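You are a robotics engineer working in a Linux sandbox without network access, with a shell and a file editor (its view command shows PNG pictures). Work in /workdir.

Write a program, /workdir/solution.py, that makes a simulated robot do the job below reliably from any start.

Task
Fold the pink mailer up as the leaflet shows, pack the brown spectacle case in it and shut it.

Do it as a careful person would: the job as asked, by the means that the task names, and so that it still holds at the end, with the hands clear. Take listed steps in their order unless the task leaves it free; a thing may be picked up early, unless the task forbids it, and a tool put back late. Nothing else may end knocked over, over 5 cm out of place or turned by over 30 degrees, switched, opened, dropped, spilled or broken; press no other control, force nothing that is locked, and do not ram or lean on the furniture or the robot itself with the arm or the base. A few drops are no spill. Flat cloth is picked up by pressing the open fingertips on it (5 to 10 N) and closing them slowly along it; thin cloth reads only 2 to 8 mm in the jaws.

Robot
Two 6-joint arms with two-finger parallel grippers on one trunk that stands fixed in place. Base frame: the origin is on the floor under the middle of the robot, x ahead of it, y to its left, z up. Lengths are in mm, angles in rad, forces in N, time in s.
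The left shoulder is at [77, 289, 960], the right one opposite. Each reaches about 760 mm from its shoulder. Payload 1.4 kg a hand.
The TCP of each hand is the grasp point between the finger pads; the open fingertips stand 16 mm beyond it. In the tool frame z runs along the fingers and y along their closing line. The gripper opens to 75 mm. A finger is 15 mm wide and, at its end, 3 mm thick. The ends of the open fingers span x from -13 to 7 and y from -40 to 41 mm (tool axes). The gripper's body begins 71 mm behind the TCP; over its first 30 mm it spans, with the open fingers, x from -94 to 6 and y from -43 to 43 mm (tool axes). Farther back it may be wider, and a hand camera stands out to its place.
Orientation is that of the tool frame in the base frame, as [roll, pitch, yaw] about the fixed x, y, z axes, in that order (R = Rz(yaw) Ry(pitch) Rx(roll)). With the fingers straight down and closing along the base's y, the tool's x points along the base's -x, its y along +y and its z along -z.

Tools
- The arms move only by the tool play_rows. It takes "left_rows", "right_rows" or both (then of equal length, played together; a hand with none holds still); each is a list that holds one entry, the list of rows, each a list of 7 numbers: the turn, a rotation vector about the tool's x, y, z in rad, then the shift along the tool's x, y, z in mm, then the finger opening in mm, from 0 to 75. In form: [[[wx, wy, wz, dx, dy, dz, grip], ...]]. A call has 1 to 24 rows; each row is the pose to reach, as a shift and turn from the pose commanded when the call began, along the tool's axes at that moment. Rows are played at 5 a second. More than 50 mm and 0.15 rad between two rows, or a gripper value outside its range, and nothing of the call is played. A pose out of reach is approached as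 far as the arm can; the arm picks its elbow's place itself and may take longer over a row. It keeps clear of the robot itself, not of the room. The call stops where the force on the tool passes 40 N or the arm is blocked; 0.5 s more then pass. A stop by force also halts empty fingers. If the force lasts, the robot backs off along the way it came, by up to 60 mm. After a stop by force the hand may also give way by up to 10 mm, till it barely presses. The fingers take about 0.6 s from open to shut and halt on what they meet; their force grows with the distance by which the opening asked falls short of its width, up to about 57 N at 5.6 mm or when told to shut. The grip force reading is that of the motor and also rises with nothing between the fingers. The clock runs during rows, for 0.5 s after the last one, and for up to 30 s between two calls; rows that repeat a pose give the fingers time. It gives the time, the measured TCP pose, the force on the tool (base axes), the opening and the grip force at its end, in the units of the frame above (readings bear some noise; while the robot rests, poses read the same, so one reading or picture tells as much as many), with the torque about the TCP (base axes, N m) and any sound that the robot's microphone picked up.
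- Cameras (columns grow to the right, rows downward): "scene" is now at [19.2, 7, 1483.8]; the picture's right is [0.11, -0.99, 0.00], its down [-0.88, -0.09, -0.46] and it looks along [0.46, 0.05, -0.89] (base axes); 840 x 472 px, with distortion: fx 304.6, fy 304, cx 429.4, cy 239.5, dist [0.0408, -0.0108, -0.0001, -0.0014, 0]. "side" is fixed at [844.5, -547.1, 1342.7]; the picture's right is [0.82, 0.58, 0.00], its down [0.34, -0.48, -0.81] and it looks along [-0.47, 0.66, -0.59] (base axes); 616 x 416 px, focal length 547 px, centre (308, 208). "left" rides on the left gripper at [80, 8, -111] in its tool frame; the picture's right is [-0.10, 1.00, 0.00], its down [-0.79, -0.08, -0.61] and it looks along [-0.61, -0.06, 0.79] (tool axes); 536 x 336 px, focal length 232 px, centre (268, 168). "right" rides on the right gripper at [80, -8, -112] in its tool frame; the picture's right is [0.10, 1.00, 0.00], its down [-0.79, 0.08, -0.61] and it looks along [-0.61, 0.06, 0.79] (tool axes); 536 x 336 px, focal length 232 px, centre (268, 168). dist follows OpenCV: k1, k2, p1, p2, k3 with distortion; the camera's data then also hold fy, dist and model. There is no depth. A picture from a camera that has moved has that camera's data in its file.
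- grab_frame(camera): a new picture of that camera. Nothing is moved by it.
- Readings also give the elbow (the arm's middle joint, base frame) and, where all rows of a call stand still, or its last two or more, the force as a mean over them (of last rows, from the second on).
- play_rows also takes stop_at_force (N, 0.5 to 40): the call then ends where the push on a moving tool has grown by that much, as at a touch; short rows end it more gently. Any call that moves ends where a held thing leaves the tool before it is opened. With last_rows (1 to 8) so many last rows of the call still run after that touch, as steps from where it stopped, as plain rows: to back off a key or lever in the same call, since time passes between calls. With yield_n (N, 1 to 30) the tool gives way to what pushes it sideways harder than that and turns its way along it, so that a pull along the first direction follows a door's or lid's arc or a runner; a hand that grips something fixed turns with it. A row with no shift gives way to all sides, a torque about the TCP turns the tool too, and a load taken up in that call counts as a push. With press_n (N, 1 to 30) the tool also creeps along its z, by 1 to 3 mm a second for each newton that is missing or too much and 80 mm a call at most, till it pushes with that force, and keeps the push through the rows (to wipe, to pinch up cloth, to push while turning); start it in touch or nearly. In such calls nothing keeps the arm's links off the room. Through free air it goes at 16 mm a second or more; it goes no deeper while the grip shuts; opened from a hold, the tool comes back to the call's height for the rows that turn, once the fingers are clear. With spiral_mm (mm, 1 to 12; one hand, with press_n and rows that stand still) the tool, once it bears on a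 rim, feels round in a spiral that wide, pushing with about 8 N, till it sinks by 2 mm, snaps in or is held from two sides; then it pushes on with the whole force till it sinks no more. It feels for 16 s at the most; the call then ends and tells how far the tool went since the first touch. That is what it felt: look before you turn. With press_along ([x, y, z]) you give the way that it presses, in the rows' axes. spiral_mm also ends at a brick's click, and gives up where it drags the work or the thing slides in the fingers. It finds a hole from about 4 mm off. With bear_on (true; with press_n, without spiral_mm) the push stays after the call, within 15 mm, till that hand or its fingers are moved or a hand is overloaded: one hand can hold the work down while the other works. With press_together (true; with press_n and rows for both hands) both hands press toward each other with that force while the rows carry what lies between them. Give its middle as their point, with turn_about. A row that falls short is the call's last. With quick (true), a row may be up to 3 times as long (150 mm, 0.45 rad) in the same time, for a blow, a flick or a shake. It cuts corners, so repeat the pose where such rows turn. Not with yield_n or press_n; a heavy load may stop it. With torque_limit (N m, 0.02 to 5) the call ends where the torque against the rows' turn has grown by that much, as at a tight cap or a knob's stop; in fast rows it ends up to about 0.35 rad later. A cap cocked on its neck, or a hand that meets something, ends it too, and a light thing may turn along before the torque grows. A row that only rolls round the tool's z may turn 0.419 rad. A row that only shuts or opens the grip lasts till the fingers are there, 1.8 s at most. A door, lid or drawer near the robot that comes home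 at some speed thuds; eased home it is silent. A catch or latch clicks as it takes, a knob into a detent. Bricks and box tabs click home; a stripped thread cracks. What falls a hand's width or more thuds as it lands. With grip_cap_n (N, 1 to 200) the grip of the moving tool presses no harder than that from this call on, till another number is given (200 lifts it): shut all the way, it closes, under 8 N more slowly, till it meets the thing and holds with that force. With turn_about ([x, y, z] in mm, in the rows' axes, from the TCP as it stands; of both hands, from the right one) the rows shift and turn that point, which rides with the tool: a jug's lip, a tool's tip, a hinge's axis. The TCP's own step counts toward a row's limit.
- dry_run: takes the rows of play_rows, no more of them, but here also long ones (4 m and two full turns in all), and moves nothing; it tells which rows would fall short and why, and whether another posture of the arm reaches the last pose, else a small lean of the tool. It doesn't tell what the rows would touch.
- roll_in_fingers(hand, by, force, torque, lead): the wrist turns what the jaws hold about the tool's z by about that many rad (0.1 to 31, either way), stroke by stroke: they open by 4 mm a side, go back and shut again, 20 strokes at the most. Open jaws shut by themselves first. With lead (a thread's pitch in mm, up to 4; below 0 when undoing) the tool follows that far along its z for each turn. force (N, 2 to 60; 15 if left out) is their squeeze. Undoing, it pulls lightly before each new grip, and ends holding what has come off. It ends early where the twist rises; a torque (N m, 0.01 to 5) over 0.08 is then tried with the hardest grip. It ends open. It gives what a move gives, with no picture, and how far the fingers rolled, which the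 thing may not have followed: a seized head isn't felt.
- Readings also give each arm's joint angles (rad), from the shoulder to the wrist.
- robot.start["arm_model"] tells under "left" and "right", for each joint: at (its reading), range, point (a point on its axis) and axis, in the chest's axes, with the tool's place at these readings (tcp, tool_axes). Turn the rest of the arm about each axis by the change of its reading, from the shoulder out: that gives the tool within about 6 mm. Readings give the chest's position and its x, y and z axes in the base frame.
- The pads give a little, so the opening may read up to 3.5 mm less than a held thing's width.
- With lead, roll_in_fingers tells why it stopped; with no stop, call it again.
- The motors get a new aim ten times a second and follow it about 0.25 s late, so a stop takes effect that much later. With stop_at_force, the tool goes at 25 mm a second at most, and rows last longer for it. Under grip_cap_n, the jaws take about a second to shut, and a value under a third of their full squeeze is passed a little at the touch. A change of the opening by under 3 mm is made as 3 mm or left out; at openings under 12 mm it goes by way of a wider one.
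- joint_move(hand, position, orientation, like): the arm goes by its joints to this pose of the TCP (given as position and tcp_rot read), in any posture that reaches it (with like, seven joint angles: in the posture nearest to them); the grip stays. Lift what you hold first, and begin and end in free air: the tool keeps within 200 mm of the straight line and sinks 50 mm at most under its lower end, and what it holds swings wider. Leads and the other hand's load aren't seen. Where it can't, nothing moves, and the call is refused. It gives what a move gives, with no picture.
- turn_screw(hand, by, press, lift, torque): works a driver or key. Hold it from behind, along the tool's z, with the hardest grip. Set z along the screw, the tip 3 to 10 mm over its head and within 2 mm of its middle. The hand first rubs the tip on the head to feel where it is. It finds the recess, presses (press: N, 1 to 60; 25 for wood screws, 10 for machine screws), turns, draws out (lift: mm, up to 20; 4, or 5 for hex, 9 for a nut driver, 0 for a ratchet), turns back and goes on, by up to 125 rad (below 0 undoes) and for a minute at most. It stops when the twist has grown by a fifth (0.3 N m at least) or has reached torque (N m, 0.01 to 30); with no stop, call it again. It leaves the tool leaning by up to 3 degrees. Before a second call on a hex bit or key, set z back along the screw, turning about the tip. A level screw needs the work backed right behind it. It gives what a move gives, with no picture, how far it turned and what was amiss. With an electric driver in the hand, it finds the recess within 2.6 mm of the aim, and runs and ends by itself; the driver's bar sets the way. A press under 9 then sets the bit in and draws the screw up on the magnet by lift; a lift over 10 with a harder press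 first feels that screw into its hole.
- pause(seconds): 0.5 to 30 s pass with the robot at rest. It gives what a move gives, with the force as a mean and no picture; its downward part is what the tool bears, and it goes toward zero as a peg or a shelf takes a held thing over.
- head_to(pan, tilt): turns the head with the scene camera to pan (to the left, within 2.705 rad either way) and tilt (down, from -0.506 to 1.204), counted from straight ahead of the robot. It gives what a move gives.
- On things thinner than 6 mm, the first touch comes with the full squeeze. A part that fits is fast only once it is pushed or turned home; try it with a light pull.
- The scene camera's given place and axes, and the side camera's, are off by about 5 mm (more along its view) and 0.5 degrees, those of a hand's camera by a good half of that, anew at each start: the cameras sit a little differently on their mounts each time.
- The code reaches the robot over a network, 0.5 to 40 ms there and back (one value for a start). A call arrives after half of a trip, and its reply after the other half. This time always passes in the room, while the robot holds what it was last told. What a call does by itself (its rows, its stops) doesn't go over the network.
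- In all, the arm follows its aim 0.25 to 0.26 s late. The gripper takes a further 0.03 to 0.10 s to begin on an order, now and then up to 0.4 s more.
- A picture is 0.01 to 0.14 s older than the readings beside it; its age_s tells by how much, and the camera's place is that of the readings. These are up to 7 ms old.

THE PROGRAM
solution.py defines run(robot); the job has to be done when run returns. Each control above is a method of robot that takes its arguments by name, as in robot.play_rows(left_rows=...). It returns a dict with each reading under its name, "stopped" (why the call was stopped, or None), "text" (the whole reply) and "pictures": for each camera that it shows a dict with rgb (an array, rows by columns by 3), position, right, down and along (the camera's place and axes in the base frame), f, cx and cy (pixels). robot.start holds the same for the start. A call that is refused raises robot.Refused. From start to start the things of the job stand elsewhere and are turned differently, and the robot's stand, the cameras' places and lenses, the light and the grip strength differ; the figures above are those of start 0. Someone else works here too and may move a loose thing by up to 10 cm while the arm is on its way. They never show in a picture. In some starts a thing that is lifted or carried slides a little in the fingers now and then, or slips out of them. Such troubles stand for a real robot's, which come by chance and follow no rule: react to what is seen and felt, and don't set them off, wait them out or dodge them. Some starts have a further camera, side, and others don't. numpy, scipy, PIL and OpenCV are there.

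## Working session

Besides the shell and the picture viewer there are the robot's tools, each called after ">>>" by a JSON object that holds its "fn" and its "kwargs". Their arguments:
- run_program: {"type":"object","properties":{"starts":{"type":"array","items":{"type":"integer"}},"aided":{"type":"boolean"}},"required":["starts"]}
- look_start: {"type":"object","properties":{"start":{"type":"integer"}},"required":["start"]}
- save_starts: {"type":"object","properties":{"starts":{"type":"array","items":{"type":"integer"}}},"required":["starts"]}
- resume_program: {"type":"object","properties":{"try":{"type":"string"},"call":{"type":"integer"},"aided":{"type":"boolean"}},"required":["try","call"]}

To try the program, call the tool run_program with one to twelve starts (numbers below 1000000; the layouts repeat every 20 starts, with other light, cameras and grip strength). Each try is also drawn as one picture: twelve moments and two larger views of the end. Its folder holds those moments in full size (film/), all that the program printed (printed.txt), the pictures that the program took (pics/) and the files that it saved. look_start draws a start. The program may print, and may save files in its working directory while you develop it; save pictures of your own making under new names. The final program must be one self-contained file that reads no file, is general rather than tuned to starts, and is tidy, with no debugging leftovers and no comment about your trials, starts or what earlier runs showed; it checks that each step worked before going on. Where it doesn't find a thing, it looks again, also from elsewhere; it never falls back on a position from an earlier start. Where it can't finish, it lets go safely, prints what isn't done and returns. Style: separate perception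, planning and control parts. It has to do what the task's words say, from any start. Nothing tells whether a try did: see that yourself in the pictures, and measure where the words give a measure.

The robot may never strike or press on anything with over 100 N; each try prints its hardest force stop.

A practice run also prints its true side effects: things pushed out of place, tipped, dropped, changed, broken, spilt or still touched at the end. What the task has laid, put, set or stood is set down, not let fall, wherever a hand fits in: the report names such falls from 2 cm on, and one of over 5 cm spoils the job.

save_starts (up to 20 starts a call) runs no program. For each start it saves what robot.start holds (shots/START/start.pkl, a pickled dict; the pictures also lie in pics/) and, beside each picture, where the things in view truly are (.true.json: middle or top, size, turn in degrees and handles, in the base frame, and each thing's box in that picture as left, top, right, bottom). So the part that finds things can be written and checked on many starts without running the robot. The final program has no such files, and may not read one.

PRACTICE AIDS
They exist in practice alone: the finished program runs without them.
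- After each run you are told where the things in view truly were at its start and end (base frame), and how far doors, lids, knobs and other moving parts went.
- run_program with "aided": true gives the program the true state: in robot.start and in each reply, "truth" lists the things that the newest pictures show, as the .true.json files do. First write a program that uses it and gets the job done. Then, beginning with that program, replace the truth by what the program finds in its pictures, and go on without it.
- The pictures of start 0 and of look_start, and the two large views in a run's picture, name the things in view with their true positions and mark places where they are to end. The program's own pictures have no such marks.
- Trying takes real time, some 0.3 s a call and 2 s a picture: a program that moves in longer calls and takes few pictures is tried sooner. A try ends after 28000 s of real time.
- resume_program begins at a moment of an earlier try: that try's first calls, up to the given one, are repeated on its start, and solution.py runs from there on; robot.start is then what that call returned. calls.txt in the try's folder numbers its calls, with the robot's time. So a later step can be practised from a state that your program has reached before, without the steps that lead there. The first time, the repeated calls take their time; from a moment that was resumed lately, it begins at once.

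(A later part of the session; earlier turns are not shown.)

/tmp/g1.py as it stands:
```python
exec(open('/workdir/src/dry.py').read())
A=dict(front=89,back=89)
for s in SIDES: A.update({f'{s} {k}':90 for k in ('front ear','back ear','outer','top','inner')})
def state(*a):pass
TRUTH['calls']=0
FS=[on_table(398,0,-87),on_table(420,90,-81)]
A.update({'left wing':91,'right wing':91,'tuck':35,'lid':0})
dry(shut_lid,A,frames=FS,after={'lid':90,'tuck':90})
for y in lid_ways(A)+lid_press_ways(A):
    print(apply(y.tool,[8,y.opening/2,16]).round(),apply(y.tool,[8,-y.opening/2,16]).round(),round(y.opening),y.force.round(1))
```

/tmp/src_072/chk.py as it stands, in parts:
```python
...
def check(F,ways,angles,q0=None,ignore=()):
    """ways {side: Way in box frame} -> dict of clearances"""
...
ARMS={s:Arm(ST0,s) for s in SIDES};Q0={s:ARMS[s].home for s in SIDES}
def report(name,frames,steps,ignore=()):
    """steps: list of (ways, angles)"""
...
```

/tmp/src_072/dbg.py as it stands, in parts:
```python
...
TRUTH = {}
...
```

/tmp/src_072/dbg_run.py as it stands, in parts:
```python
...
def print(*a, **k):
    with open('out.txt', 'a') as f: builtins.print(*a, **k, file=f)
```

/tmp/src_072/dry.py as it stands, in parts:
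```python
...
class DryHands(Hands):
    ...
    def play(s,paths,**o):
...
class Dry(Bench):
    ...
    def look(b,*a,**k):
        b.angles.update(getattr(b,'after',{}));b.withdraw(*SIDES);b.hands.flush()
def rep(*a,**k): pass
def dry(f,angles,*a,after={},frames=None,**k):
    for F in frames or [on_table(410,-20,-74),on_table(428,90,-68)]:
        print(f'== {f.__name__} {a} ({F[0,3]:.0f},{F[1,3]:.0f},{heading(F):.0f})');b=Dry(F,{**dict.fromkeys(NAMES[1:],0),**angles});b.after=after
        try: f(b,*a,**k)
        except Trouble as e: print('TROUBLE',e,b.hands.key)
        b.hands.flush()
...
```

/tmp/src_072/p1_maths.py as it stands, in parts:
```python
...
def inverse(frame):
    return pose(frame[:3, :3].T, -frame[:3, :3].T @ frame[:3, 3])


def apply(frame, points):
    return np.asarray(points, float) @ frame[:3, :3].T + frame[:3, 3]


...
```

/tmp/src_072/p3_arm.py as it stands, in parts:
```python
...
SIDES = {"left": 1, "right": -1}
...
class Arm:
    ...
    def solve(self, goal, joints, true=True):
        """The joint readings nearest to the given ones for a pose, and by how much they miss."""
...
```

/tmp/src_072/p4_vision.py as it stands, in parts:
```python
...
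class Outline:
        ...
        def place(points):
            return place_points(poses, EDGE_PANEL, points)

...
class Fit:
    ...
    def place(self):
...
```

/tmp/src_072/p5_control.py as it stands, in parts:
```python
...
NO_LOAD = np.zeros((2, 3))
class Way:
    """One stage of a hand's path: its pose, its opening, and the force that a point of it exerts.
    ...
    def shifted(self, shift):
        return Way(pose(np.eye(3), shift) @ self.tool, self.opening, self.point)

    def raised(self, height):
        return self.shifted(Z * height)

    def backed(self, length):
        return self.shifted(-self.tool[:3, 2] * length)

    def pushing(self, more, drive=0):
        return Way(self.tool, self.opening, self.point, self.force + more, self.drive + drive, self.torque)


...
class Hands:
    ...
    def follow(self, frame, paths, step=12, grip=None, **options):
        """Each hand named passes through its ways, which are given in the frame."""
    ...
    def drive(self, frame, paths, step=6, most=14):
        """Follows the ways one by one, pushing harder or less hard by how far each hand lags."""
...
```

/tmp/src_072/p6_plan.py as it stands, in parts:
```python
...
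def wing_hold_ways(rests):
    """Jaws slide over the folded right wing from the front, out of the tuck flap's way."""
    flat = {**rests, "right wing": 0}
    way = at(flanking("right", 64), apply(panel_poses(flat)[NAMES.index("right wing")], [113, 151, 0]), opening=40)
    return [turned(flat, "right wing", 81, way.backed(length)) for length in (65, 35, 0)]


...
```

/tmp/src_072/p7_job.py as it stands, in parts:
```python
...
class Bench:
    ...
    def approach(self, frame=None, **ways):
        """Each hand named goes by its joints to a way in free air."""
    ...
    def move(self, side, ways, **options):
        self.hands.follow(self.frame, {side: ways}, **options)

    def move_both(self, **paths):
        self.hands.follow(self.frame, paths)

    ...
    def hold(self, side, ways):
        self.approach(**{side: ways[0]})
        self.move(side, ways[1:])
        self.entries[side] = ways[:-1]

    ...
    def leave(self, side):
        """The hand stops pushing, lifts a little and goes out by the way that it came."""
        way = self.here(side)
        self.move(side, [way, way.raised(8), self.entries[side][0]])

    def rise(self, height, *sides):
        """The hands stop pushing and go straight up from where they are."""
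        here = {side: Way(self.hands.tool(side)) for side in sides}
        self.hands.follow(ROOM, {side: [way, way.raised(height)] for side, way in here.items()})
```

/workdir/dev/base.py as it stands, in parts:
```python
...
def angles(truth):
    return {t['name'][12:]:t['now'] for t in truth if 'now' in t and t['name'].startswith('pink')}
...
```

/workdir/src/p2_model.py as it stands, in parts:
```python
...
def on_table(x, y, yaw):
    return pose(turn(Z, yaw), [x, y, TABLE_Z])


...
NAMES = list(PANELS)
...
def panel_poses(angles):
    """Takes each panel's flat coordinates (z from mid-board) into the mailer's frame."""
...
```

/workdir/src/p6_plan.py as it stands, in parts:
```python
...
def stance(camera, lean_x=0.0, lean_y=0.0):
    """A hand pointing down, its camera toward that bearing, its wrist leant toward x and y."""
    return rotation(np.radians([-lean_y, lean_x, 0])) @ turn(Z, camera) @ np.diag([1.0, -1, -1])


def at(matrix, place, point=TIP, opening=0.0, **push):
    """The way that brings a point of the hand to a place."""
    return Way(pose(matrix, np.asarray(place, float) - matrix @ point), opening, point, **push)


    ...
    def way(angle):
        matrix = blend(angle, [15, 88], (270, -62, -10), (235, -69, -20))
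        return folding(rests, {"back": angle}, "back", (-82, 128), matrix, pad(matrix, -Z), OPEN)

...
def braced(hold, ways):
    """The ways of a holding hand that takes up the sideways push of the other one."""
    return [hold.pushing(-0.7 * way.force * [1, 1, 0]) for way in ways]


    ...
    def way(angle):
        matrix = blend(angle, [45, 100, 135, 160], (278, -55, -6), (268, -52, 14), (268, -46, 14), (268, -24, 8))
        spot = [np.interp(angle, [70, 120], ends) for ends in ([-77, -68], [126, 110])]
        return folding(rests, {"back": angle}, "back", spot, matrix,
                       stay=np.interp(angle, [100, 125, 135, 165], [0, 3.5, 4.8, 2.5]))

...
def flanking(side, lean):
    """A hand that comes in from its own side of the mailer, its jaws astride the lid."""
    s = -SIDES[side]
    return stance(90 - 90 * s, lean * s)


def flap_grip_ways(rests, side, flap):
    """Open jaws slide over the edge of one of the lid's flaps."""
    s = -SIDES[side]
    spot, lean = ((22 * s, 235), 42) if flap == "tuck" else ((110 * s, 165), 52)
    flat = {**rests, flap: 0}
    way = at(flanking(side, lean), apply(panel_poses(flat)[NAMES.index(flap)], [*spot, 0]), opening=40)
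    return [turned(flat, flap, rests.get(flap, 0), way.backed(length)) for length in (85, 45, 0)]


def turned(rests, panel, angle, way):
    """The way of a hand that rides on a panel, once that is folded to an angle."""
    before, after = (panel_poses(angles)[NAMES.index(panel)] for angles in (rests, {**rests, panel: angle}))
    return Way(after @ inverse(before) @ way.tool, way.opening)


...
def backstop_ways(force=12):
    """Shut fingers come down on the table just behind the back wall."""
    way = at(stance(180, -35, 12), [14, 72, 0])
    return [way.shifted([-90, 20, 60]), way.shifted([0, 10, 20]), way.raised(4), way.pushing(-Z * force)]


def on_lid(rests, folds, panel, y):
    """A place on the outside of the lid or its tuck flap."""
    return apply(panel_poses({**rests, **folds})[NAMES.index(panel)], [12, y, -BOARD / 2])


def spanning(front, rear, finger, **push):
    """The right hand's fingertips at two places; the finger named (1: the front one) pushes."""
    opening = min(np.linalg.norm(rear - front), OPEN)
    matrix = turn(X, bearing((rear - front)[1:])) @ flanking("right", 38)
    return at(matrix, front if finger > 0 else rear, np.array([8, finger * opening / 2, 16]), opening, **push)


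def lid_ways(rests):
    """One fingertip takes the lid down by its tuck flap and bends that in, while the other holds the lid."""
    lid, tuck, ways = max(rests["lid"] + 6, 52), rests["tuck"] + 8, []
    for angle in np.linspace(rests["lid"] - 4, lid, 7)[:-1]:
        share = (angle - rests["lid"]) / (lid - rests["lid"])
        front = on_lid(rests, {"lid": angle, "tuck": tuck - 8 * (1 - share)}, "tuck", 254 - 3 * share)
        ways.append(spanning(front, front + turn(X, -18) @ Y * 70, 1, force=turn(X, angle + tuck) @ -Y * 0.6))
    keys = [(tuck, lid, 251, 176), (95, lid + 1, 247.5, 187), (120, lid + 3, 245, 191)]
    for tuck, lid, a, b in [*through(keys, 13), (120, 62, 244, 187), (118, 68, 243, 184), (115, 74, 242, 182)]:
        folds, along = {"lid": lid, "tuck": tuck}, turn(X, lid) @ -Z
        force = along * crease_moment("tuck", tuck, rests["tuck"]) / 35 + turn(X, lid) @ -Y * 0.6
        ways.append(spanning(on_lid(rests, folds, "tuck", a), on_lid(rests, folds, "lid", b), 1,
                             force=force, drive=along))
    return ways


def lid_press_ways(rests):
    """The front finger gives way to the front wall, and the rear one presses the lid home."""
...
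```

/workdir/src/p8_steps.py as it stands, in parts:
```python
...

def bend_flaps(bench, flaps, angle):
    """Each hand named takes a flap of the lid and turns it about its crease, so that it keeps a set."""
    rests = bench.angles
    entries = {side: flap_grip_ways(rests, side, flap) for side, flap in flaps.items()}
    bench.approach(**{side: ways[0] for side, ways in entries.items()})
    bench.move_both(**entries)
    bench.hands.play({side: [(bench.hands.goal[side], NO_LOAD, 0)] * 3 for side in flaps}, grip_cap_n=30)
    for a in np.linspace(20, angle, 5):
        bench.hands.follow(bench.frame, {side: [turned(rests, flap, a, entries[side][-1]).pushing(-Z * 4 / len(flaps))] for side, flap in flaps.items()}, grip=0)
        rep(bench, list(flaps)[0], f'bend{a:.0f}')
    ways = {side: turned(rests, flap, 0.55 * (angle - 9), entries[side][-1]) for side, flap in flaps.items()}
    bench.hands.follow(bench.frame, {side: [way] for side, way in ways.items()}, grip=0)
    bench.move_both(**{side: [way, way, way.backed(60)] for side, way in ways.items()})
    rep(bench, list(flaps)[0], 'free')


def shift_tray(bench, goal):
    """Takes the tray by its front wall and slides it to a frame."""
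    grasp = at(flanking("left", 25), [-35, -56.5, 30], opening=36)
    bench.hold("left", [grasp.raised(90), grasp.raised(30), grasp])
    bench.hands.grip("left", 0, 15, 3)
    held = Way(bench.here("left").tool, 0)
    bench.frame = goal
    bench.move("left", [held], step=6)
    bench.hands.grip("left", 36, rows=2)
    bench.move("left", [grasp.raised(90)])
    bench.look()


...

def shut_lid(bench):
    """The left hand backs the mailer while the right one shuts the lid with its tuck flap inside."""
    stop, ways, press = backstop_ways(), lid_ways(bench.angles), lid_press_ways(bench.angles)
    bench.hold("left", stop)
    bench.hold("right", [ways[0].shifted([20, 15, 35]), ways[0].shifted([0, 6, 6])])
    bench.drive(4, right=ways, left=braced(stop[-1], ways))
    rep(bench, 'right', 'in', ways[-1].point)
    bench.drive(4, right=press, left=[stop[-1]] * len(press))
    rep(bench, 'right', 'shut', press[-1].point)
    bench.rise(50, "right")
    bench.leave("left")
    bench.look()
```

```bash
cd /workdir/src; cat dbg.py dbg_run.py chk.py dry.py x_a.py mk; cat /workdir/last
```

```text
import pickle, time
np.set_printoptions(suppress=True, linewidth=200)
LOG = []
TRUE_NAMES = {'front wall': 'front', 'back wall': 'back', 'lid': 'lid', 'tuck flap': 'tuck'}
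for _s in SIDES:
    TRUE_NAMES.update({f'{_s} outer wall': f'{_s} outer', f'{_s} wall top': f'{_s} top', f'{_s} inner wall': f'{_s} inner', f'{_s} front ear': f'{_s} front ear', f'{_s} back ear': f'{_s} back ear', f'{_s} lid wing': f'{_s} wing'})
def true_frame(truth):
    m = [t for t in truth or [] if t['name'] == 'pink mailer']
    return on_table(*m[0]['centre'][:2], m[0]['yaw']) if m else None
MID = {n: np.r_[(np.min(p[3], 0) + np.max(p[3], 0)) / 2, 0] for n, p in PANELS.items()}
def true_angles(truth):
    seen = {TRUE_NAMES[t['name'][12:]]: t for t in truth or [] if t['name'][12:] in TRUE_NAMES and 'now' in t}
    A = {k: t['now'] for k, t in seen.items()}; F = true_frame(truth)
    stale = [n for n in NAMES[1:] if n not in A and any(carries(n, k) for k in seen)]
    if stale and F is not None:
        old = TRUTH.get('A', {})
        def res(x):
            P = panel_poses({**A, **dict(zip(stale, x))})
            return np.r_[np.concatenate([apply(F @ P[NAMES.index(k)], MID[k]) - t['centre'] for k, t in seen.items()]), .02 * (x - [old.get(n, 0) for n in stale])]
        A.update(zip(stale, least_squares(res, [old.get(n, 0) + .1 for n in stale]).x))
    return A
def slim(r): return {k: v for k, v in r.items() if k not in ('pictures', 'text', 'truth')}
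def dump(robot): pickle.dump(dict(log=LOG, start=robot.start), open('log.pkl', 'wb'))
TRUTH = {}
SHORT = {n: ''.join(w[0] for w in n.split()).upper() if ' ' in n else n for n in NAMES}
def rep(b, side, label, point=TIP, cams=('side',)):
    h = b.hands
    for c in cams:
        r = b.robot.grab_frame(camera=c); TRUTH['F'] = true_frame(r['truth']) if true_frame(r['truth']) is not None else TRUTH.get('F')
        TRUTH.setdefault('A', {}).update(true_angles(r['truth']))
    if not cams:
        t = h.reading.get('truth'); TRUTH.setdefault('A', {}).update(true_angles(t))
        if true_frame(t) is not None: TRUTH['F'] = true_frame(t)
    G = inverse(b.frame); T = G @ h.tool(side); want = G @ h.arms[side].true_pose(h.goal[side]); d = difference(b.frame, TRUTH['off'] @ TRUTH['F'])
    print(f"{label:8s}{side[0]} t{h.reading['clock']:.0f} tip", apply(T, point).round(0), 'err', (apply(T, point) - apply(want, point)).round(0), 'rot', round(np.linalg.norm(difference(want, T)[:3])), 'f', (G[:3, :3] @ h.reading[side + '_contact_force']).round(0),
          f"w{h.width(side):.0f}/{h.reading[side + '_grasp_force']:.0f}N", 'box', d[2:5].round(0), ' '.join(f'{SHORT[k]}={v:.0f}' for k, v in TRUTH['A'].items() if abs(v) > 1.5 and not any(w in k for w in TRUTH.get('skip', ()))))
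def zs(b):
    t = b.robot.grab_frame(camera='scene')['truth']
    print('    z', {SHORT[TRUE_NAMES[x['name'][12:]]]: apply(inverse(b.frame), apply(TRUTH['off'], x['centre'])).round(0).tolist() for x in t if x['name'][12:] in ('front wall', 'right front ear', 'left front ear', 'lid')})
def state(b, name='state', quiet=False):
    h = b.hands
    d = dict(clock=h.reading['clock'], frame=b.frame, angles=b.angles, table_colour=b.table_colour, errors={s: a.errors for s, a in h.arms.items()}, mounts={s: a.mount for s, a in h.arms.items()}, arms={s: vars(a) for s, a in h.arms.items()},
             hands={k: getattr(h, k) for k in 'commanded sense aim goal load opening'.split()}, truth=dict(TRUTH), extra={k: v for k, v in vars(b).items() if k not in ('robot', 'hands', 'shot', 'views', 'arms', 'entries')})
    pickle.dump(d, open(name + '.pkl', 'wb')); quiet or print('STATE', name, 'clock', h.reading['clock'])
class Counted:
    def __init__(s, robot): s._r = robot
    def __getattr__(s, k):
        a = getattr(s._r, k)
        if k in ('start', 'Refused'): return a
        def f(*x, **y):
            TRUTH['calls'] = TRUTH.get('calls', 0) + 1
            return a(*x, **y)
        return f
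def restore(robot, path, call=None, cls=None):
    robot = Counted(robot)
    d = pickle.load(open(path, 'rb')); cls = cls or Aided; b = cls.__new__(cls); h = Hands.__new__(Hands)
    ref = Hands(type('R', (), dict(start=pickle.load(open('/workdir/shots/0/start.pkl', 'rb'))))); vars(h).update(vars(ref))
    h.robot, h.reading = robot, robot.start; vars(h).update(d['hands'])
    for s in SIDES: vars(h.arms[s]).update(d['arms'][s])
    b.entries = {}; vars(b).update(d['extra']); b.robot, b.hands, b.arms = robot, h, h.arms; TRUTH.update(d['truth']); TRUTH['calls'] = call or TRUTH['calls']
    assert abs(d.get('clock', robot.start['clock']) - robot.start['clock']) < .6, 'wrong call'
    return b
def fmt(A): return ' '.join(f'{SHORT[k]}={v:.0f}' for k, v in A.items() if abs(v) > 1.5)
class Aided(Bench):
    """frame by vision, angles by truth; logs each look"""
    def __init__(self, robot): Bench.__init__(self, Counted(robot))
    def view(self, camera):
        v = Bench.view(self, camera); t = self.shot.get('truth')
        TRUTH.setdefault('A', {}).update(true_angles(t)); TRUTH['T'] = t
        if true_frame(t) is not None: TRUTH['F'] = true_frame(t)
        for c in t or []:
            if c['name'] == 'brown spectacle case': TRUTH['C'] = c
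        return v
    def survey(self):
        Bench.survey(self); TRUTH['off'] = self.frame @ inverse(TRUTH['F'])
    def estimate(self, views, shift):
        before = self.frame, dict(self.angles)
        if 'side' in self.robot.start['pictures'] or TRUTH.get('side', 1):
            try: TRUTH['A'].update(true_angles(self.robot.grab_frame(camera='side')['truth']))
            except self.robot.Refused: TRUTH['side'] = 0; TRUTH['calls'] -= 1
        self.angles = dict(TRUTH['A']); self.frame = ref = TRUTH['off'] @ TRUTH['F']
        fit = Bench.estimate(self, views, 5)
        n = TRUTH['n'] = TRUTH.get('n', 0) + 1
        pickle.dump(dict(views=[(v.picture, v.camera, v.table_colour, v.free) for v in views], before=before, frame=self.frame, angles=self.angles, truth=TRUTH['T']), open(f'look{n:02d}.pkl', 'wb'))
        print(f"LOOK{n} call {TRUTH.get('calls')} t{self.hands.reading['clock']:.0f} at {self.frame[0,3]:.0f},{self.frame[1,3]:.0f},{heading(self.frame):.0f} moved", difference(before[0], self.frame)[2:5].round(0), 'vs', difference(ref, self.frame)[2:5].round(0), f'{fit.share:.2f}', fmt(self.angles))
        state(self, f's{n:02d}', quiet=True)
        return fit
def _on_step(h, side, frame, way, extra):
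    if not TRUTH.get('verbose') or not way.drive.any(): return
    t = h.reading.get('truth'); A = TRUTH.setdefault('A', {}); old = dict(A); A.update(true_angles(t))
    if true_frame(t) is not None: TRUTH['F'] = true_frame(t)
    p = apply(inverse(frame) @ h.tool(side), way.point)
    print(f"  {side[0]}", p.round(0), 'err', (p - way.place()).round(0), f'F{np.linalg.norm(way.force):.0f}{extra:+.0f}', 'box', difference(frame, TRUTH['off'] @ TRUTH['F'])[2:5].round(0), ' '.join(f'{SHORT[k]}={v:.0f}' for k, v in A.items() if abs(v - old.get(k, 0)) > .7))
Hands.on_step = _on_step

def _on_reply(h):
    extra = [l for l in h.reading['text'].split('\n') if not l.startswith(('clock', 'left_', 'right_', 'chest', 'head', 'left joints', 'right joints', 'stops so far'))]
    if extra: print('  !!', f"t{h.reading['clock']:.0f}", extra)
    if TRUTH.get('both'):
        print('     ', TRUTH['calls'], *[f"{s[0]} {difference(h.arms[s].chain(h.aim[s])[0], read_pose(h.reading, s)).round()} q{np.degrees(h.joints(s)).round()}" for s in SIDES], [l for l in h.reading['text'].split('\n') if ' joints' in l or 'stops' in l])
Hands.on_reply = _on_reply

import builtins
def print(*a, **k):
    with open('out.txt', 'a') as f: builtins.print(*a, **k, file=f)
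exec(open('/workdir/src/lib.py').read())
from scipy.spatial import ConvexHull
ST0=pickle.load(open('/workdir/shots/0/start.pkl','rb'))
def box_(x,y,z): return np.array([(a,b,c) for a in x for b in y for c in z],float)
def dense(V,step=14):
    H=ConvexHull(V);P=[V]
    for a,b in {tuple(sorted((s[i],s[(i+1)%3]))) for s in H.simplices for i in range(3)}:
        n=int(np.linalg.norm(V[a]-V[b])/step)
        if n:P.append(V[a]+(V[b]-V[a])*((np.arange(n)+1)/(n+1))[:,None])
    return np.vstack(P),np.unique(H.equations.round(4),axis=0)
_c={}
def parts(side,op):
    k=(side,round(op/4))
    if k not in _c:
        y=8*SIDES[side]
        _c[k]=[dense(V) for V in(finger_corners(1,op),finger_corners(-1,op),PALM.astype(float),box_((-82,-5),(-32,32),(-90,-190)),box_((55,100),(y-22,y+22),(-84,-135)),box_((-5,55),(-20,20),(-95,-130)))]
    return _c[k]
_lk,_X=pickle.load(open('/workdir/dev/spheres.pkl','rb'));_m=(_X[:,3]>13);_lk,_X=_lk[_m],_X[_m]
def spheres(ch):
    T,P,A=ch;z=T[:3,2]
    def fr(o,x,y): x=unit(x);y=unit(y-x*(y@x));return pose(np.c_[x,y,np.cross(x,y)],o)
    Fs=np.array([T,fr(P[5],A[4],np.cross(z,A[4])),fr(P[3],A[4],A[3]),fr(P[3],P[3]-P[2],A[3])])
    C=np.einsum('kij,kj->ki',Fs[_lk,:3,:3],_X[:,:3])+Fs[_lk,:3,3]
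    return np.vstack([C,P[3],P[4],P[5],(P[4]+P[5])/2]),np.r_[_X[:,3],38,34,34,34]
def sdist(side,op,T,pts,skip=None):
    L=apply(inverse(T),pts)
    return np.min([(L@E[:,:3].T+E[:,3]).max(1) for k,(_,E) in enumerate(parts(side,op)) if k!=skip],0)
_g=np.stack(np.meshgrid(np.arange(-210,211,7.),np.arange(-110,265,7.),[0.],indexing='ij'),-1).reshape(-1,3);_l=panel_at(_g)
PP=np.vstack([_g[_l>=0],EDGE_POINT]);PL=np.r_[_l[_l>=0],EDGE_PANEL]
def check(F,ways,angles,q0=None,ignore=()):
    """ways {side: Way in box frame} -> dict of clearances"""
    out={};geo={};q={}
    pts=place_points(panel_poses(angles),PL,PP)
    for s,w in ways.items():
        arm=ARMS[s];q[s],miss=arm.solve(F@w.tool,(q0 or Q0)[s]);ch=arm.chain(q[s]);op=w.opening or 0
        out[s[0]+'lim']=np.degrees(min((q[s]-arm.limits[0]).min(),(arm.limits[1]-q[s]).min(),2.95-q[s][2],q[s][2]-.35)) if miss<1 else -miss
        P=apply(F@w.tool,np.vstack([p for p,_ in parts(s,op)]));C,R=spheres(ch);geo[s]=(P,C,R,op,F@w.tool)
        beam=lambda p:np.linalg.norm(np.maximum(np.c_[p[:,0]-185,p[:,2]-845],0),axis=1)+np.minimum(np.maximum(p[:,0]-185,p[:,2]-845),0)
        out[s[0]+'beam']=min(beam(P).min(),(beam(C)-R).min())
        leaf=lambda p:np.maximum((545+max(F[1,3]+20,0)*1.05+.5*(p[:,2]-740)-p@INWARD)*.9,p[:,2]-1060)
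        out[s[0]+'leaf']=min(leaf(P).min(),(leaf(C)-R).min())
        loc=apply(inverse(F@w.tool),P);out[s[0]+'tab']=min(P[loc[:,2]<-10,2].min(),(C[:,2]-R).min())-740
        d=np.minimum(sdist(s,op,w.tool,pts,(0 if w.point[1]>0 else 1) if getattr(w,'skip',0) else None),(np.linalg.norm(apply(F,pts)[:,None]-C,axis=2)-R).min(1))-1.4
        for i,n in enumerate(NAMES):
            if n not in ignore and n!='base' and abs(pts[PL==i,2]).max()>4 and d[PL==i].min()<8: out[s[0]+':'+n]=d[PL==i].min()
    if len(geo)==2:
        a,b=geo['left'],geo['right']
        out['arms']=min(sdist('left',a[3],a[4],b[0]).min(),sdist('right',b[3],b[4],a[0]).min(),(sdist('left',a[3],a[4],b[1])-b[2]).min(),(sdist('right',b[3],b[4],a[1])-a[2]).min(),(np.linalg.norm(a[1][:,None]-b[1],axis=2)-a[2][:,None]-b[2]).min())
    return out,q
ARMS={s:Arm(ST0,s) for s in SIDES};Q0={s:ARMS[s].home for s in SIDES}
def report(name,frames,steps,ignore=()):
    """steps: list of (ways, angles)"""
    print('==',name)
    for F in frames:
        worst={};q=None
        for k,(ways,angles) in enumerate(steps):
            o,qq=check(F,ways,angles,q,ignore);q={**Q0,**(q or {}),**qq}
            for key,v in o.items():
                if key not in worst or v<worst[key][0]: worst[key]=(v,k)
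        print(f'  ({F[0,3]:.0f},{F[1,3]:.0f},{heading(F):.0f})',' '.join(f'{key}={v:.0f}@{k}' for key,(v,k) in worst.items() if v<25))
from scipy.optimize import minimize
FR=[on_table(410,-25,-70),on_table(425,85,-70)]
def margin(frames,steps,ignore,cap=22):
    v=[]
    for F in frames:
        q=None
        for ways,angles in steps:
            o,qq=check(F,ways,angles,q,ignore);q={**Q0,**(q or {}),**qq}
            v+=[x*(2.5 if ':' in k else 2 if 'tab' in k else 1) for k,x in o.items() if not any(k.endswith(i) for i in ignore)]
    v=np.minimum(np.array(v),cap+20);return -6*np.log(np.exp(-np.maximum(v,-60)/6).sum())
def optimise(name,build,x0,scale,ignore=(),frames=None,n=120,pen=lambda x:0):
    frames=frames or FR;x=np.array(x0,float);sc=np.array(scale,float);rng=np.random.default_rng(0)
    f=lambda x:margin(frames,build(x),ignore)-pen(x);best=f(x);s=1.
    for k in range(n):
        y=x+sc*s*rng.normal(size=len(x))*(rng.random(len(x))<.5);v=f(y)
        if v>best:x,best,s=y,v,min(s*1.3,1.5)
        else:s=max(s*.95,.25)
    report(f'{name} {x.round(0).astype(int).tolist()} {best:.0f}',frames,build(x),ignore);return x
exec(open('/workdir/src/chk.py').read())
import inspect
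def checkq(F,q,ops,angles):
    out={};geo={};pts=place_points(panel_poses(angles),PL,PP)
    for s in q:
        arm=ARMS[s];ch=arm.chain(q[s]);op=ops[s];T=ch[0]
        out[s[0]+'lim']=np.degrees(min((q[s]-arm.limits[0]).min(),(arm.limits[1]-q[s]).min(),2.95-q[s][2],q[s][2]-.35))
        P=apply(T,np.vstack([p for p,_ in parts(s,op)]));C,R=spheres(ch);geo[s]=(P,C,R,op,T)
        beam=lambda p:np.linalg.norm(np.maximum(np.c_[p[:,0]-185,p[:,2]-845],0),axis=1)+np.minimum(np.maximum(p[:,0]-185,p[:,2]-845),0)
        out[s[0]+'beam']=min(beam(P).min(),(beam(C)-R).min())
        leaf=lambda p:np.maximum((545+max(F[1,3]+20,0)*1.05+.5*(p[:,2]-740)-p@INWARD)*.9,p[:,2]-1060)
        out[s[0]+'leaf']=min(leaf(P).min(),(leaf(C)-R).min())
        loc=apply(inverse(T),P);out[s[0]+'tab']=min(P[loc[:,2]<-10,2].min(),(C[:,2]-R).min())-740
        d=np.minimum(sdist(s,op,inverse(F)@T,pts),(np.linalg.norm(apply(F,pts)[:,None]-C,axis=2)-R).min(1))-1.4
        for i,n in enumerate(NAMES):
            if abs(pts[PL==i,2]).max()>4: out[s[0]+':'+SHORT[n]]=d[PL==i].min()
    a,b=geo['left'],geo['right']
    out['arms']=min(sdist('left',a[3],a[4],b[0]).min(),sdist('right',b[3],b[4],a[0]).min(),(sdist('left',a[3],a[4],b[1])-b[2]).min(),(sdist('right',b[3],b[4],a[1])-a[2]).min(),(np.linalg.norm(a[1][:,None]-b[1],axis=2)-a[2][:,None]-b[2]).min())
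    return out
class DryHands(Hands):
    def joints(s,side): return s.goal[side] if hasattr(s,'goal') else s.arms[side].home
    def width(s,side): return s.opening[side] or getattr(s,'fakew',50)
    def on_step(s,*a): pass
    def play(s,paths,**o):
        fr=[f for f in inspect.stack(0) if 'p8_' in f.filename or 'p9_' in f.filename];key=(fr[0].function,fr[0].lineno) if fr else ('?',0)
        if key!=s.key: s.flush();s.key=key
        n=max(map(len,paths.values()))
        for k in range(n):
            for side,p in paths.items(): s.goal[side],s.load[side],s.opening[side]=p[max((k+1)*len(p)//n-1,0)]
            s.n+=1
            if k%2 and k<n-1: continue
            A={**s.b.angles,**(fr[0].frame.f_locals.get('rests',{}) if fr else {})}
            for kk,v in checkq(s.b.frame,s.goal,s.opening,A).items():
                if kk[0] in [x[0] for x in paths] or kk=='arms':
                    if kk not in s.worst or v<s.worst[kk][0]: s.worst[kk]=(v,s.n)
    def flush(s):
        t=' '.join(f'{k}={v:.0f}@{n}' for k,(v,n) in s.worst.items() if v<(8 if ':' in k else 12 if 'tab' in k or 'lim' in k else 20))
        if t: print(f'  {s.key[0]}:{s.key[1]} n{s.n}',t)
        s.worst={};s.n=0
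class Dry(Bench):
    def __init__(b,F,angles):
        b.hands=h=DryHands(type('R',(),dict(start=ST0)));h.b=b;h.key=None;h.worst={};h.n=0;b.arms=h.arms;b.frame=F;b.angles=dict(angles);b.watching=set(SIDES);b.entries={}
        t=apply(F,[0,20,20])
        for s in SIDES: h.goal[s]=lookout_joints(b.arms[s],t,heading(F)+LOOKOUTS[s])
    def look(b,*a,**k):
        b.angles.update(getattr(b,'after',{}));b.withdraw(*SIDES);b.hands.flush()
def rep(*a,**k): pass
def dry(f,angles,*a,after={},frames=None,**k):
    for F in frames or [on_table(410,-20,-74),on_table(428,90,-68)]:
        print(f'== {f.__name__} {a} ({F[0,3]:.0f},{F[1,3]:.0f},{heading(F):.0f})');b=Dry(F,{**dict.fromkeys(NAMES[1:],0),**angles});b.after=after
        try: f(b,*a,**k)
        except Trouble as e: print('TROUBLE',e,b.hands.key)
        b.hands.flush()
def zs(b): pass
def run(robot):
    b = Aided(robot); b.survey()
    try:
        work = work_frame(b.table); print('work', work[:2, 3])
        slide_case(b, apply(work, [314, 104, 0]))
    except Trouble as e: print('TROUBLE', e)
    try:
        slide_blank(b, work)
        for k in range(4):
            if b.angles.get('front', 0) < 15: lift_flap(b, 'left', (-40, -56.5), -Y, 51.5, 180, 20, 42)
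        for side, s in SIDES.items():
            for k in range(3):
                if b.angles.get(side + ' inner', 0) < 14: lift_flap(b, side, (-149.5 * s, 0), -X * s, 57, 270, 15, 48)
        TRUTH['verbose'] = 1
        scoop_back_wall(b)
        raise_back_wall(b)
        raise_front_wall(b)
    except Trouble as e: print('TROUBLE', e)
#!/bin/sh
cd /workdir/src; cat p[1-9]_*.py dbg.py dbg_run.py "$@" > ../solution.py; python3 -m py_compile ../solution.py
#!/bin/sh
d=$(ls -d /workdir/runs/* | tail -1); echo $d; cat $d/out.txt; tail -5 $d/printed.txt 2>/dev/null
```

```bash
cd /workdir; ls runs | tail -8; ls runs/076_start0 runs/076_start0/pics | tail -40; python3 /tmp/g1.py
```

```text
069_start0
070_start0
071_start0
072_start0
073_start0
074_start0
075_start0
076_start0
717_left.json
717_left.png
718_right.json
718_right.png
719_scene.json
719_scene.png
720_side.json
720_side.png
742_side.json
742_side.png
744_side.json
744_side.png
747_left.json
747_left.png
748_right.json
748_right.png
749_scene.json
749_scene.png
750_side.json
750_side.png
756_side.json
756_side.png
758_side.json
758_side.png
760_side.json
760_side.png
762_side.json
762_side.png
764_side.json
764_side.png
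767_side.json
767_side.png
769_left.json
769_left.png
770_right.json
770_right.png
771_scene.json
771_scene.png
772_side.json
772_side.png
== shut_lid () (398,0,-87)
TROUBLE the right hand can't reach its place ('shut_lid', 317)
  shut_lid:317 n39 rlim=6@1 llim=8@14 l:back=1@39 l:lid=-14@39 l:tuck=-19@39 l:LW=-5@20
== shut_lid () (420,90,-81)
TROUBLE the right hand can't reach its place ('shut_lid', 317)
  shut_lid:317 n40 rlim=10@13 llim=9@14 l:back=1@40 l:lid=-14@40 l:tuck=-18@40 l:LW=-3@22
[ 12.  50. 195.] [ 12. 117. 173.] 70 [ 0.  -0.5 -0.4]
[ 12.  27. 191.] [ 12.  93. 169.] 70 [ 0.  -0.4 -0.4]
[ 12.   5. 183.] [ 12.  71. 161.] 70 [ 0.  -0.3 -0.5]
[ 12. -16. 172.] [ 12.  51. 150.] 70 [ 0.  -0.2 -0.6]
[ 12. -34. 157.] [ 12.  33. 135.] 70 [ 0.  -0.1 -0.6]
[ 12. -49. 140.] [ 12.  17. 118.] 70 [ 0.  -0.  -0.6]
[ 12. -62. 121.] [12.  5. 97.] 71 [ 0.   0.2 -0.9]
[ 12. -60. 113.] [12.  3. 98.] 64 [ 0.   1.1 -1.6]
[ 12. -57. 106.] [ 12.   0. 100.] 57 [ 0.   1.9 -2.3]
[ 12. -52. 100.] [ 12.  -2. 101.] 50 [ 0.   2.5 -2.7]
[ 12. -47.  96.] [ 12.  -4. 102.] 43 [ 0.   2.9 -3. ]
[ 12. -41.  92.] [ 12.  -7. 103.] 36 [ 0.   3.4 -3.2]
[ 12. -36.  90.] [ 12.  -9. 103.] 29 [ 0.   3.8 -3.4]
[ 12. -40.  79.] [ 12. -11.  92.] 31 [ 0.   4.2 -2.9]
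[ 12. -43.  70.] [ 12. -12.  84.] 33 [ 0.   4.4 -2.4]
[ 12. -46.  60.] [ 12. -13.  76.] 36 [ 0.   4.6 -1.9]
[ 12. -69.  65.] [ 12. -18.  75.] 52 [ 0.  0. -1.]
[ 12. -85.  71.] [ 12. -19.  71.] 66 [ 0.   0.  -1.5]
[ 12. -87.  62.] [ 12. -21.  62.] 66 [ 0.  0. -3.]
[ 12. -87.  54.] [ 12. -21.  54.] 66 [ 0.  0. -6.]
[ 12. -87.  52.] [ 12. -21.  52.] 66 [  0.   0. -14.]
```

View /workdir/runs/076_start0/pics/772_side.png

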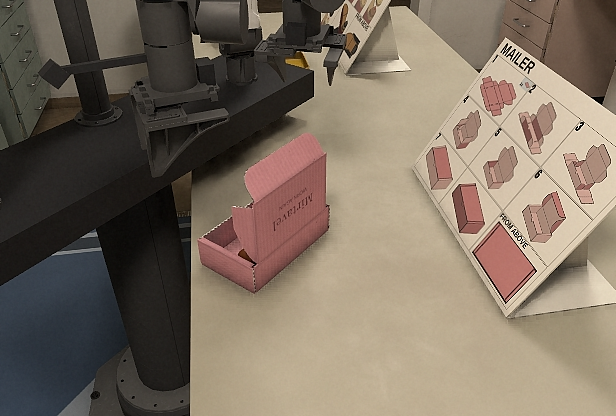

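```bash
cd /workdir; cat shots/0/pics/*scene*.true.json | python3 -c "
import json,sys
d=json.load(sys.stdin)
for t in (d if isinstance(d,list) else d.get('things',d)): print(json.dumps(t)[:420])
" | head -30; cat runs/076_start0/printed.txt | tail -20
```

```text
{"name": "pink mailer", "centre": [401.0, 27.0, 741.0], "size": [196.0, 113.0, 3.0], "yaw": -80.0, "tilt": 0, "foot_top_z": [740.0, 743.0], "box": [400, 220, 475, 262]}
{"name": "brown spectacle case", "centre": [606.0, -123.0, 756.0], "size": [150.0, 52.0, 32.0], "yaw": -175.0, "tilt": 0, "foot_top_z": [740.0, 772.0], "box": [483, 160, 502, 205]}
{"name": "pink mailer inside", "top": [405.0, 28.0, 743.0], "size": [152.0, 86.0], "yaw": -80.0}
{"name": "pink mailer left front ear", "centre": [301.0, 131.0, 741.0], "handles": [[301.0, 151.0, 741.0]], "moves": "turns", "axis": [0.98, 0.17, 0.0], "pivot": [303.0, 106.0, 741.0], "now": -0.0, "shut_open": [90.0, 0.0], "box": [382, 262, 402, 278]}
{"name": "pink mailer left outer wall", "centre": [380.0, 149.0, 741.0], "moves": "turns", "axis": [0.98, 0.17, 0.0], "pivot": [384.0, 124.0, 741.0], "now": -0.0, "shut_open": [90.0, 0.0], "box": [381, 224, 401, 263]}
{"name": "pink mailer front wall", "centre": [321.0, 13.0, 741.0], "moves": "turns", "axis": [-0.17, 0.98, 0.0], "pivot": [346.0, 17.0, 741.0], "now": 0.0, "shut_open": [90.0, 0.0], "box": [402, 256, 476, 279]}
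{"name": "pink mailer left wall top", "centre": [375.0, 178.0, 741.0], "moves": "turns", "axis": [0.98, 0.17, 0.0], "pivot": [375.0, 174.0, 741.0], "now": 0.0, "shut_open": [90.0, 0.0], "box": [379, 243, 382, 262]}
{"name": "pink mailer left inner wall", "centre": [370.0, 206.0, 741.0], "handles": [[367.0, 223.0, 741.0]], "moves": "turns", "axis": [0.98, 0.17, 0.0], "pivot": [374.0, 181.0, 741.0], "now": 0.0, "shut_open": [90.0, 0.0], "box": [359, 228, 379, 262]}
{"name": "pink mailer right front ear", "centre": [342.0, -105.0, 741.0], "handles": [[350.0, -123.0, 741.0]], "moves": "turns", "axis": [-0.98, -0.17, 0.0], "pivot": [336.0, -81.0, 741.0], "now": -0.0, "shut_open": [90.0, 0.0], "box": [474, 256, 495, 274]}
{"name": "pink mailer left back ear", "centre": [460.0, 159.0, 741.0], "handles": [[453.0, 178.0, 741.0]], "moves": "turns", "axis": [0.98, 0.17, 0.0], "pivot": [466.0, 135.0, 741.0], "now": 0.0, "shut_open": [90.0, 0.0], "box": [383, 209, 401, 224]}
{"name": "pink mailer right wall top", "centre": [428.0, -123.0, 741.0], "moves": "turns", "axis": [-0.98, -0.17, 0.0], "pivot": [427.0, -120.0, 741.0], "now": 0.0, "shut_open": [90.0, 0.0], "box": [487, 220, 495, 255]}
{"name": "pink mailer right outer wall", "centre": [423.0, -95.0, 741.0], "moves": "turns", "axis": [-0.98, -0.17, 0.0], "pivot": [418.0, -70.0, 741.0], "now": -0.0, "shut_open": [90.0, 0.0], "box": [469, 218, 494, 257]}
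{"name": "pink mailer back wall", "centre": [482.0, 41.0, 741.0], "moves": "turns", "axis": [0.17, -0.98, 0.0], "pivot": [457.0, 37.0, 741.0], "now": -0.0, "shut_open": [90.0, 0.0], "box": [400, 205, 468, 224]}
{"name": "pink mailer right inner wall", "centre": [433.0, -151.0, 741.0], "handles": [[436.0, -168.0, 741.0]], "moves": "turns", "axis": [-0.98, -0.17, 0.0], "pivot": [428.0, -127.0, 741.0], "now": 0.0, "shut_open": [90.0, 0.0], "box": [490, 220, 514, 255]}
{"name": "pink mailer left lid wing", "centre": [544.0, 159.0, 741.0], "handles": [[554.0, 177.0, 741.0]], "moves": "turns", "axis": [0.98, 0.17, 0.0], "pivot": [545.0, 141.0, 741.0], "now": 0.0, "shut_open": [90.0, 0.0]}
{"name": "pink mailer right back ear", "centre": [501.0, -77.0, 741.0], "handles": [[501.0, -97.0, 741.0]], "moves": "turns", "axis": [-0.98, -0.17, 0.0], "pivot": [499.0, -52.0, 741.0], "now": 0.0, "shut_open": [90.0, 0.0], "box": [466, 205, 486, 220]}
```

```bash
cd /workdir/src; python3 - <<'E'
import re
s=open('p6_plan.py').read()
s=s.replace('''    return [turned(flat, flap, rests.get(flap, 0), way.backed(length)) for length in (85, 45, 0)]


def turned(rests, panel, angle, way):
    """The way of a hand that rides on a panel, once that is folded to an angle."""
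    before, after = (panel_poses(angles)[NAMES.index(panel)] for angles in (rests, {**rests, panel: angle}))
    return Way(after @ inverse(before) @ way.tool, way.opening)
''','''    return [turned(flat, rests, flap, way.backed(length)) for length in (85, 45, 0)]


def turned(rests, folds, panel, way):
    """The way of a hand that rides on a panel, once creases are folded to new angles."""
    before, after = (panel_poses(angles)[NAMES.index(panel)] for angles in (rests, {**rests, **folds}))
    return Way(after @ inverse(before) @ way.tool, way.opening)


WING_FOLDS = [{"left wing": angle, "right wing": angle} for angle in (20, 36, 53, 70, 86, 42)]
TUCK_FOLDS = [{"lid": lid, "tuck": tuck} for lid, tuck in
              ((0, 20), (0, 38), (0, 56), (0, 72), (0, 86), (14, 70), (28, 56), (42, 44), (55, 34),
               (66, 26), (48, 34), (32, 40))]
''')
open('p6_plan.py','w').write(s)
s=open('p8_steps.py').read()
a=s.index('def bend_flaps');b=s.index('def shift_tray')
s=s[:a]+'''def bend_flaps(bench, flaps, stages):
    """Each hand named takes a flap of the lid and leads it through folds, so that they keep a set."""
    rests = bench.angles
    entries = {side: flap_grip_ways(rests, side, flap) for side, flap in flaps.items()}
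    bench.approach(**{side: ways[0] for side, ways in entries.items()})
    bench.move_both(**entries)
    bench.hands.play({side: [(bench.hands.goal[side], NO_LOAD, 0)] * 3 for side in flaps}, grip_cap_n=30)
    for folds in stages:
        ways = {side: turned(rests, folds, flap, entries[side][-1]) for side, flap in flaps.items()}
        press = -Z * np.interp(folds.get("lid", 0), [10, 40], [4, 1.2]) / len(flaps) * (folds is not stages[-1])
        bench.hands.follow(bench.frame, {side: [way.pushing(press)] for side, way in ways.items()}, grip=0)
        rep(bench, list(flaps)[0], 'bend')
    bench.move_both(**{side: [way, way, way.backed(60)] for side, way in ways.items()})
    rep(bench, list(flaps)[0], 'free')
    bench.look()


'''+s[b:]
a=s.index('def shut_lid')
s=s[:a]+'''def shut_lid(bench):
    """The left hand backs the mailer while the right one shuts the lid with its tuck flap inside."""
    stop, (lower, tuck), press = backstop_ways(), lid_ways(bench.angles), lid_press_ways(bench.angles)
    bench.hold("right", [lower[0].shifted([20, 5, 40]), lower[0].shifted([0, 2, 8])])
    bench.move("right", lower)
    rep(bench, 'right', 'lower', lower[-1].point)
    bench.hold("left", stop)
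    rep(bench, 'left', 'stop')
    bench.drive(4, right=tuck, left=braced(stop[-1], tuck))
    rep(bench, 'right', 'in', tuck[-1].point)
    bench.drive(4, right=press, left=[stop[-1]] * len(press))
    rep(bench, 'right', 'shut', press[-1].point)
    bench.rise(50, "right")
    bench.leave("left")
    bench.look()
'''
open('p8_steps.py','w').write(s)
s=open('p6_plan.py').read()
s=s.replace('''    lid, tuck, ways = max(rests["lid"] + 6, 52), rests["tuck"] + 8, []
    for angle in np.linspace(rests["lid"] - 4, lid, 7)[:-1]:
        share = (angle - rests["lid"]) / (lid - rests["lid"])
        front = on_lid(rests, {"lid": angle, "tuck": tuck - 8 * (1 - share)}, "tuck", 254 - 3 * share)
        ways.append(spanning(''','''    lid, tuck, lower, ways = max(rests["lid"] + 6, 52), rests["tuck"] + 8, [], []
    for angle in np.linspace(rests["lid"] - 4, lid, 5):
        share = (angle - rests["lid"]) / (lid - rests["lid"])
        front = on_lid(rests, {"lid": angle, "tuck": tuck - 8 * (1 - share)}, "tuck", 254 - 3 * share)
        lower.append(spanning(''')
s=s.replace('''                             force=force, drive=along))
    return ways
''','''                             force=force, drive=along))
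    return lower, ways
''')
s=s.replace('''    way = at(stance(180, -35, 12), [14, 72, 0])
    return [way.shifted([-90, 20, 60]), way.shifted([0, 10, 20]), way.raised(4), way.pushing(-Z * force)]''','''    way = at(stance(180, -35, 15), [10, 63, 0])
    return [way.shifted([-110, 25, 60]), way.shifted([0, 15, 20]), way.raised(4), way.pushing(-Z * force)]''')
open('p6_plan.py','w').write(s)
E
cat > /tmp/g1.py <<'E'
exec(open('/workdir/src/dry.py').read())
A=dict(front=89,back=89)
for s in SIDES: A.update({f'{s} {k}':90 for k in ('front ear','back ear','outer','top','inner')})
def state(*a):pass
TRUTH['calls']=0
FS=[on_table(398,0,-87),on_table(420,90,-81)]
A.update({'left wing':91,'right wing':91,'tuck':0,'lid':0})
for F in FS:
  report('tuck',[F],[({'left':turned(A,f,'tuck',Way(flap_grip_ways(A,'left','tuck')[-1].tool,3))},{**A,**f}) for f in TUCK_FOLDS],ignore=('tuck',))
A.update({'tuck':40,'lid':31})
dry(shut_lid,A,frames=FS,after={'lid':90,'tuck':90})
A.update({'tuck':48,'lid':52})
dry(shut_lid,A,frames=FS,after={'lid':90,'tuck':90})
E
python3 /tmp/g1.py
```

```text
== tuck
  (398,0,-87) llim=-315@9 lbeam=-83@9 ltab=20@9
== tuck
  (420,90,-81) llim=-493@9 lbeam=-122@9 ltab=-17@9
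== shut_lid () (398,0,-87)
  shut_lid:318 n26 llim=6@1 rlim=3@22
  shut_lid:319 n9 r:lid=-6@9 r:tuck=-1@5
  shut_lid:321 n34 llim=10@1 l:back=-4@34 l:lid=-6@31 arms=-14@31
  shut_lid:323 n16 l:back=-4@1 l:lid=-6@1 r:front=8@16 r:lid=-10@4 r:tuck=-18@15 arms=-14@1
  shut_lid:325 n11 l:back=-4@1 l:lid=-6@1 r:front=5@1 r:lid=-5@4 r:tuck=-18@6 r:RW=7@11 arms=13@8
  shut_lid:327 n9 r:lid=-4@5 r:tuck=-18@5 r:RW=7@1 arms=14@1
  shut_lid:328 n16 l:back=-4@1 l:lid=-6@1 l:LW=7@9
  shut_lid:329 n12 llim=6@12 rlim=6@12 arms=17@5
== shut_lid () (420,90,-81)
TROUBLE the right hand can't reach its place ('shut_lid', 318)
  shut_lid:318 n9 llim=8@1
== shut_lid () (398,0,-87)
  shut_lid:318 n24 llim=6@1 rlim=8@14
  shut_lid:319 n5 r:lid=-4@5 r:tuck=-4@5
  shut_lid:321 n34 llim=10@1 l:back=-4@34 l:lid=-4@34 arms=-6@34
  shut_lid:323 n18 l:back=-4@1 l:lid=-4@1 r:front=8@18 r:lid=-10@18 r:tuck=-12@15 arms=-12@1
  shut_lid:325 n11 l:back=-4@1 l:lid=-4@1 r:front=5@1 r:lid=-11@8 r:tuck=-11@11 arms=13@8
  shut_lid:327 n9 r:lid=-11@5 r:tuck=-11@1 arms=14@1
  shut_lid:328 n16 l:back=-4@1 l:lid=-4@1
  shut_lid:329 n12 llim=6@12 rlim=6@12 arms=17@5
== shut_lid () (420,90,-81)
  shut_lid:318 n28 llim=8@1 rlim=3@24
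  shut_lid:319 n5 r:lid=-4@5 r:tuck=-4@5
  shut_lid:321 n34 llim=10@1 l:back=-4@34 l:lid=-4@34 arms=-4@31
  shut_lid:323 n18 l:back=-4@1 l:lid=-4@1 r:front=8@18 r:lid=-10@18 r:tuck=-12@15 arms=-9@1
  shut_lid:325 n11 l:back=-4@1 l:lid=-4@1 r:front=5@1 r:lid=-11@8 r:tuck=-11@11 arms=7@3
  shut_lid:327 n9 r:lid=-11@5 r:tuck=-11@1 arms=6@7
  shut_lid:328 n16 l:back=-4@1 l:lid=-4@1 arms=9@5
  shut_lid:329 n13 llim=8@13
```

```bash
cd /workdir/src; cat > /tmp/g2.py <<'E'
exec(open('/workdir/src/dry.py').read())
A=dict(front=89,back=89)
for s in SIDES: A.update({f'{s} {k}':90 for k in ('front ear','back ear','outer','top','inner')})
FS=[on_table(398,0,-87),on_table(420,90,-81)]
A.update({'left wing':91,'right wing':91,'tuck':0,'lid':0})
for lean in (30,42,52):
 for F in FS:
  q=None
  out=[]
  for lid,tuck in [(0,40),(0,76),(0,86),(28,50),(42,36),(50,25),(55,20),(60,15),(66,10),(75,0)]:
    way=at(flanking('left',lean),apply(panel_poses(A)[NAMES.index('tuck')],[-22,235,0]),opening=3)
    f=dict(lid=lid,tuck=tuck)
    o,qq=check(F,{'left':turned(A,f,'tuck',way)},{**A,**f},q,('tuck',));q={**Q0,**qq}
    out.append(f"{lid},{tuck}:{o['llim']:.0f}/{o['lbeam']:.0f}")
  print(lean,*out, np.degrees(q['left']).round())
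print(np.degrees(ARMS['left'].limits).round())
E
python3 /tmp/g2.py
```

```text
30 0,40:49/177 0,76:18/40 0,86:-18/-8 28,50:7/17 42,36:2/-0 50,25:6/-2 55,20:3/-9 60,15:1/-18 66,10:-21/-37 75,0:-30/-52 [ 68.  45. 154. -85. 129. -71.]
30 0,40:41/187 0,76:12/38 0,86:-65/-4 28,50:-7/18 42,36:-47/-11 50,25:-28/-8 55,20:-45/-19 60,15:-62/-31 66,10:-98/-48 75,0:-114/-60 [ 57.  47. 168. -85. 125. -73.]
42 0,40:42/172 0,76:11/32 0,86:-47/-8 28,50:-10/11 42,36:-49/-13 50,25:-38/-12 55,20:-55/-23 60,15:-72/-34 66,10:-106/-50 75,0:-124/-63 [ 62.  48. 163. -85. 112. -75.]
42 0,40:36/181 0,76:6/31 0,86:-95/-0 28,50:-58/10 42,36:-117/-19 50,25:-105/-19 55,20:-123/-29 60,15:-142/-38 66,10:-179/-53 75,0:-202/-64 [ 49.  54. 172. -85. 105. -77.]
52 0,40:38/167 0,76:7/27 0,86:-62/-7 28,50:-43/9 42,36:-95/-20 50,25:-91/-21 55,20:-114/-30 60,15:-138/-37 66,10:-182/-45 75,0:-205/-54 [ 55.  50. 172. -85.  95. -77.]
52 0,40:33/170 0,76:3/25 0,86:-102/-0 28,50:-89/5 42,36:-143/-21 50,25:-138/-24 55,20:-160/-33 60,15:-184/-43 66,10:-227/-57 75,0:-259/-67 [ 39.  61. 172. -85.  85. -79.]
[[-145.  -85.    5.  -85.    5. -115.]
 [ 170.  115.  172.   85.  175.  115.]]
```

```bash
cd /workdir/src; cat > /tmp/g2.py <<'E'
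exec(open('/workdir/src/dry.py').read())
A=dict(front=89,back=89)
for s in SIDES: A.update({f'{s} {k}':90 for k in ('front ear','back ear','outer','top','inner')})
FS=[on_table(398,0,-87),on_table(420,90,-81)]
A.update({'left wing':91,'right wing':91,'tuck':35,'lid':0})
lower,tuck=lid_ways(A)
for F in FS:
  q=Q0['right']
  for w in (lower+tuck+lid_press_ways(A))[::-2]:
    q,m=ARMS['right'].solve(F@w.tool,q);print(w.place().round(),np.degrees(q).round(),round(m))
  print()
print(np.degrees(ARMS['right'].limits).round())
E
python3 /tmp/g2.py
```

```text
[ 12. -21.  52.] [ 37.  26. 117.  13.  59. -50.] 0
[ 12. -21.  62.] [ 37.  25. 117.  15.  59. -50.] 0
[ 12. -18.  75.] [ 39.  19. 125.   3.  66. -51.] 0
[ 12. -43.  70.] [ 41.  17. 132. -11.  73. -54.] 0
[ 12. -36.  90.] [ 41.  14. 131.  -8.  74. -55.] 0
[ 12. -47.  96.] [ 37.  20. 116.  15.  64. -52.] 0
[ 12. -57. 106.] [ 33.  29.  99.  36.  55. -53.] 0
[ 12. -62. 121.] [ 30.  40.  82.  55.  48. -54.] 0
[ 12. -42. 149.] [ 29.  40.  73.  62.  49. -56.] 0
[ 12.  16. 187.] [ 27.  64.  20.  85.  49. -60.] 47

[ 12. -21.  52.] [ 43.  40.  94.  23.  59. -49.] 0
[ 12. -21.  62.] [ 43.  39.  93.  24.  59. -49.] 0
[ 12. -18.  75.] [ 45.  33. 103.  11.  66. -51.] 0
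[ 12. -43.  70.] [ 47.  30. 111.  -3.  73. -54.] 0
[ 12. -36.  90.] [ 47.  28. 110.  -1.  74. -55.] 0
[ 12. -47.  96.] [ 43.  35.  92.  23.  64. -52.] 0
[ 12. -57. 106.] [ 40.  46.  71.  46.  55. -51.] 0
[ 12. -62. 121.] [ 38.  62.  41.  72.  48. -53.] 0
[ 12. -42. 149.] [ 37.  73.  11.  85.  49. -54.] 6
[ 12.  16. 187.] [ 34.  71.  11.  85.  49. -55.] 52

[[-145.  -85.    5.  -85.    5. -115.]
 [ 170.  115.  172.   85.  175.  115.]]
```

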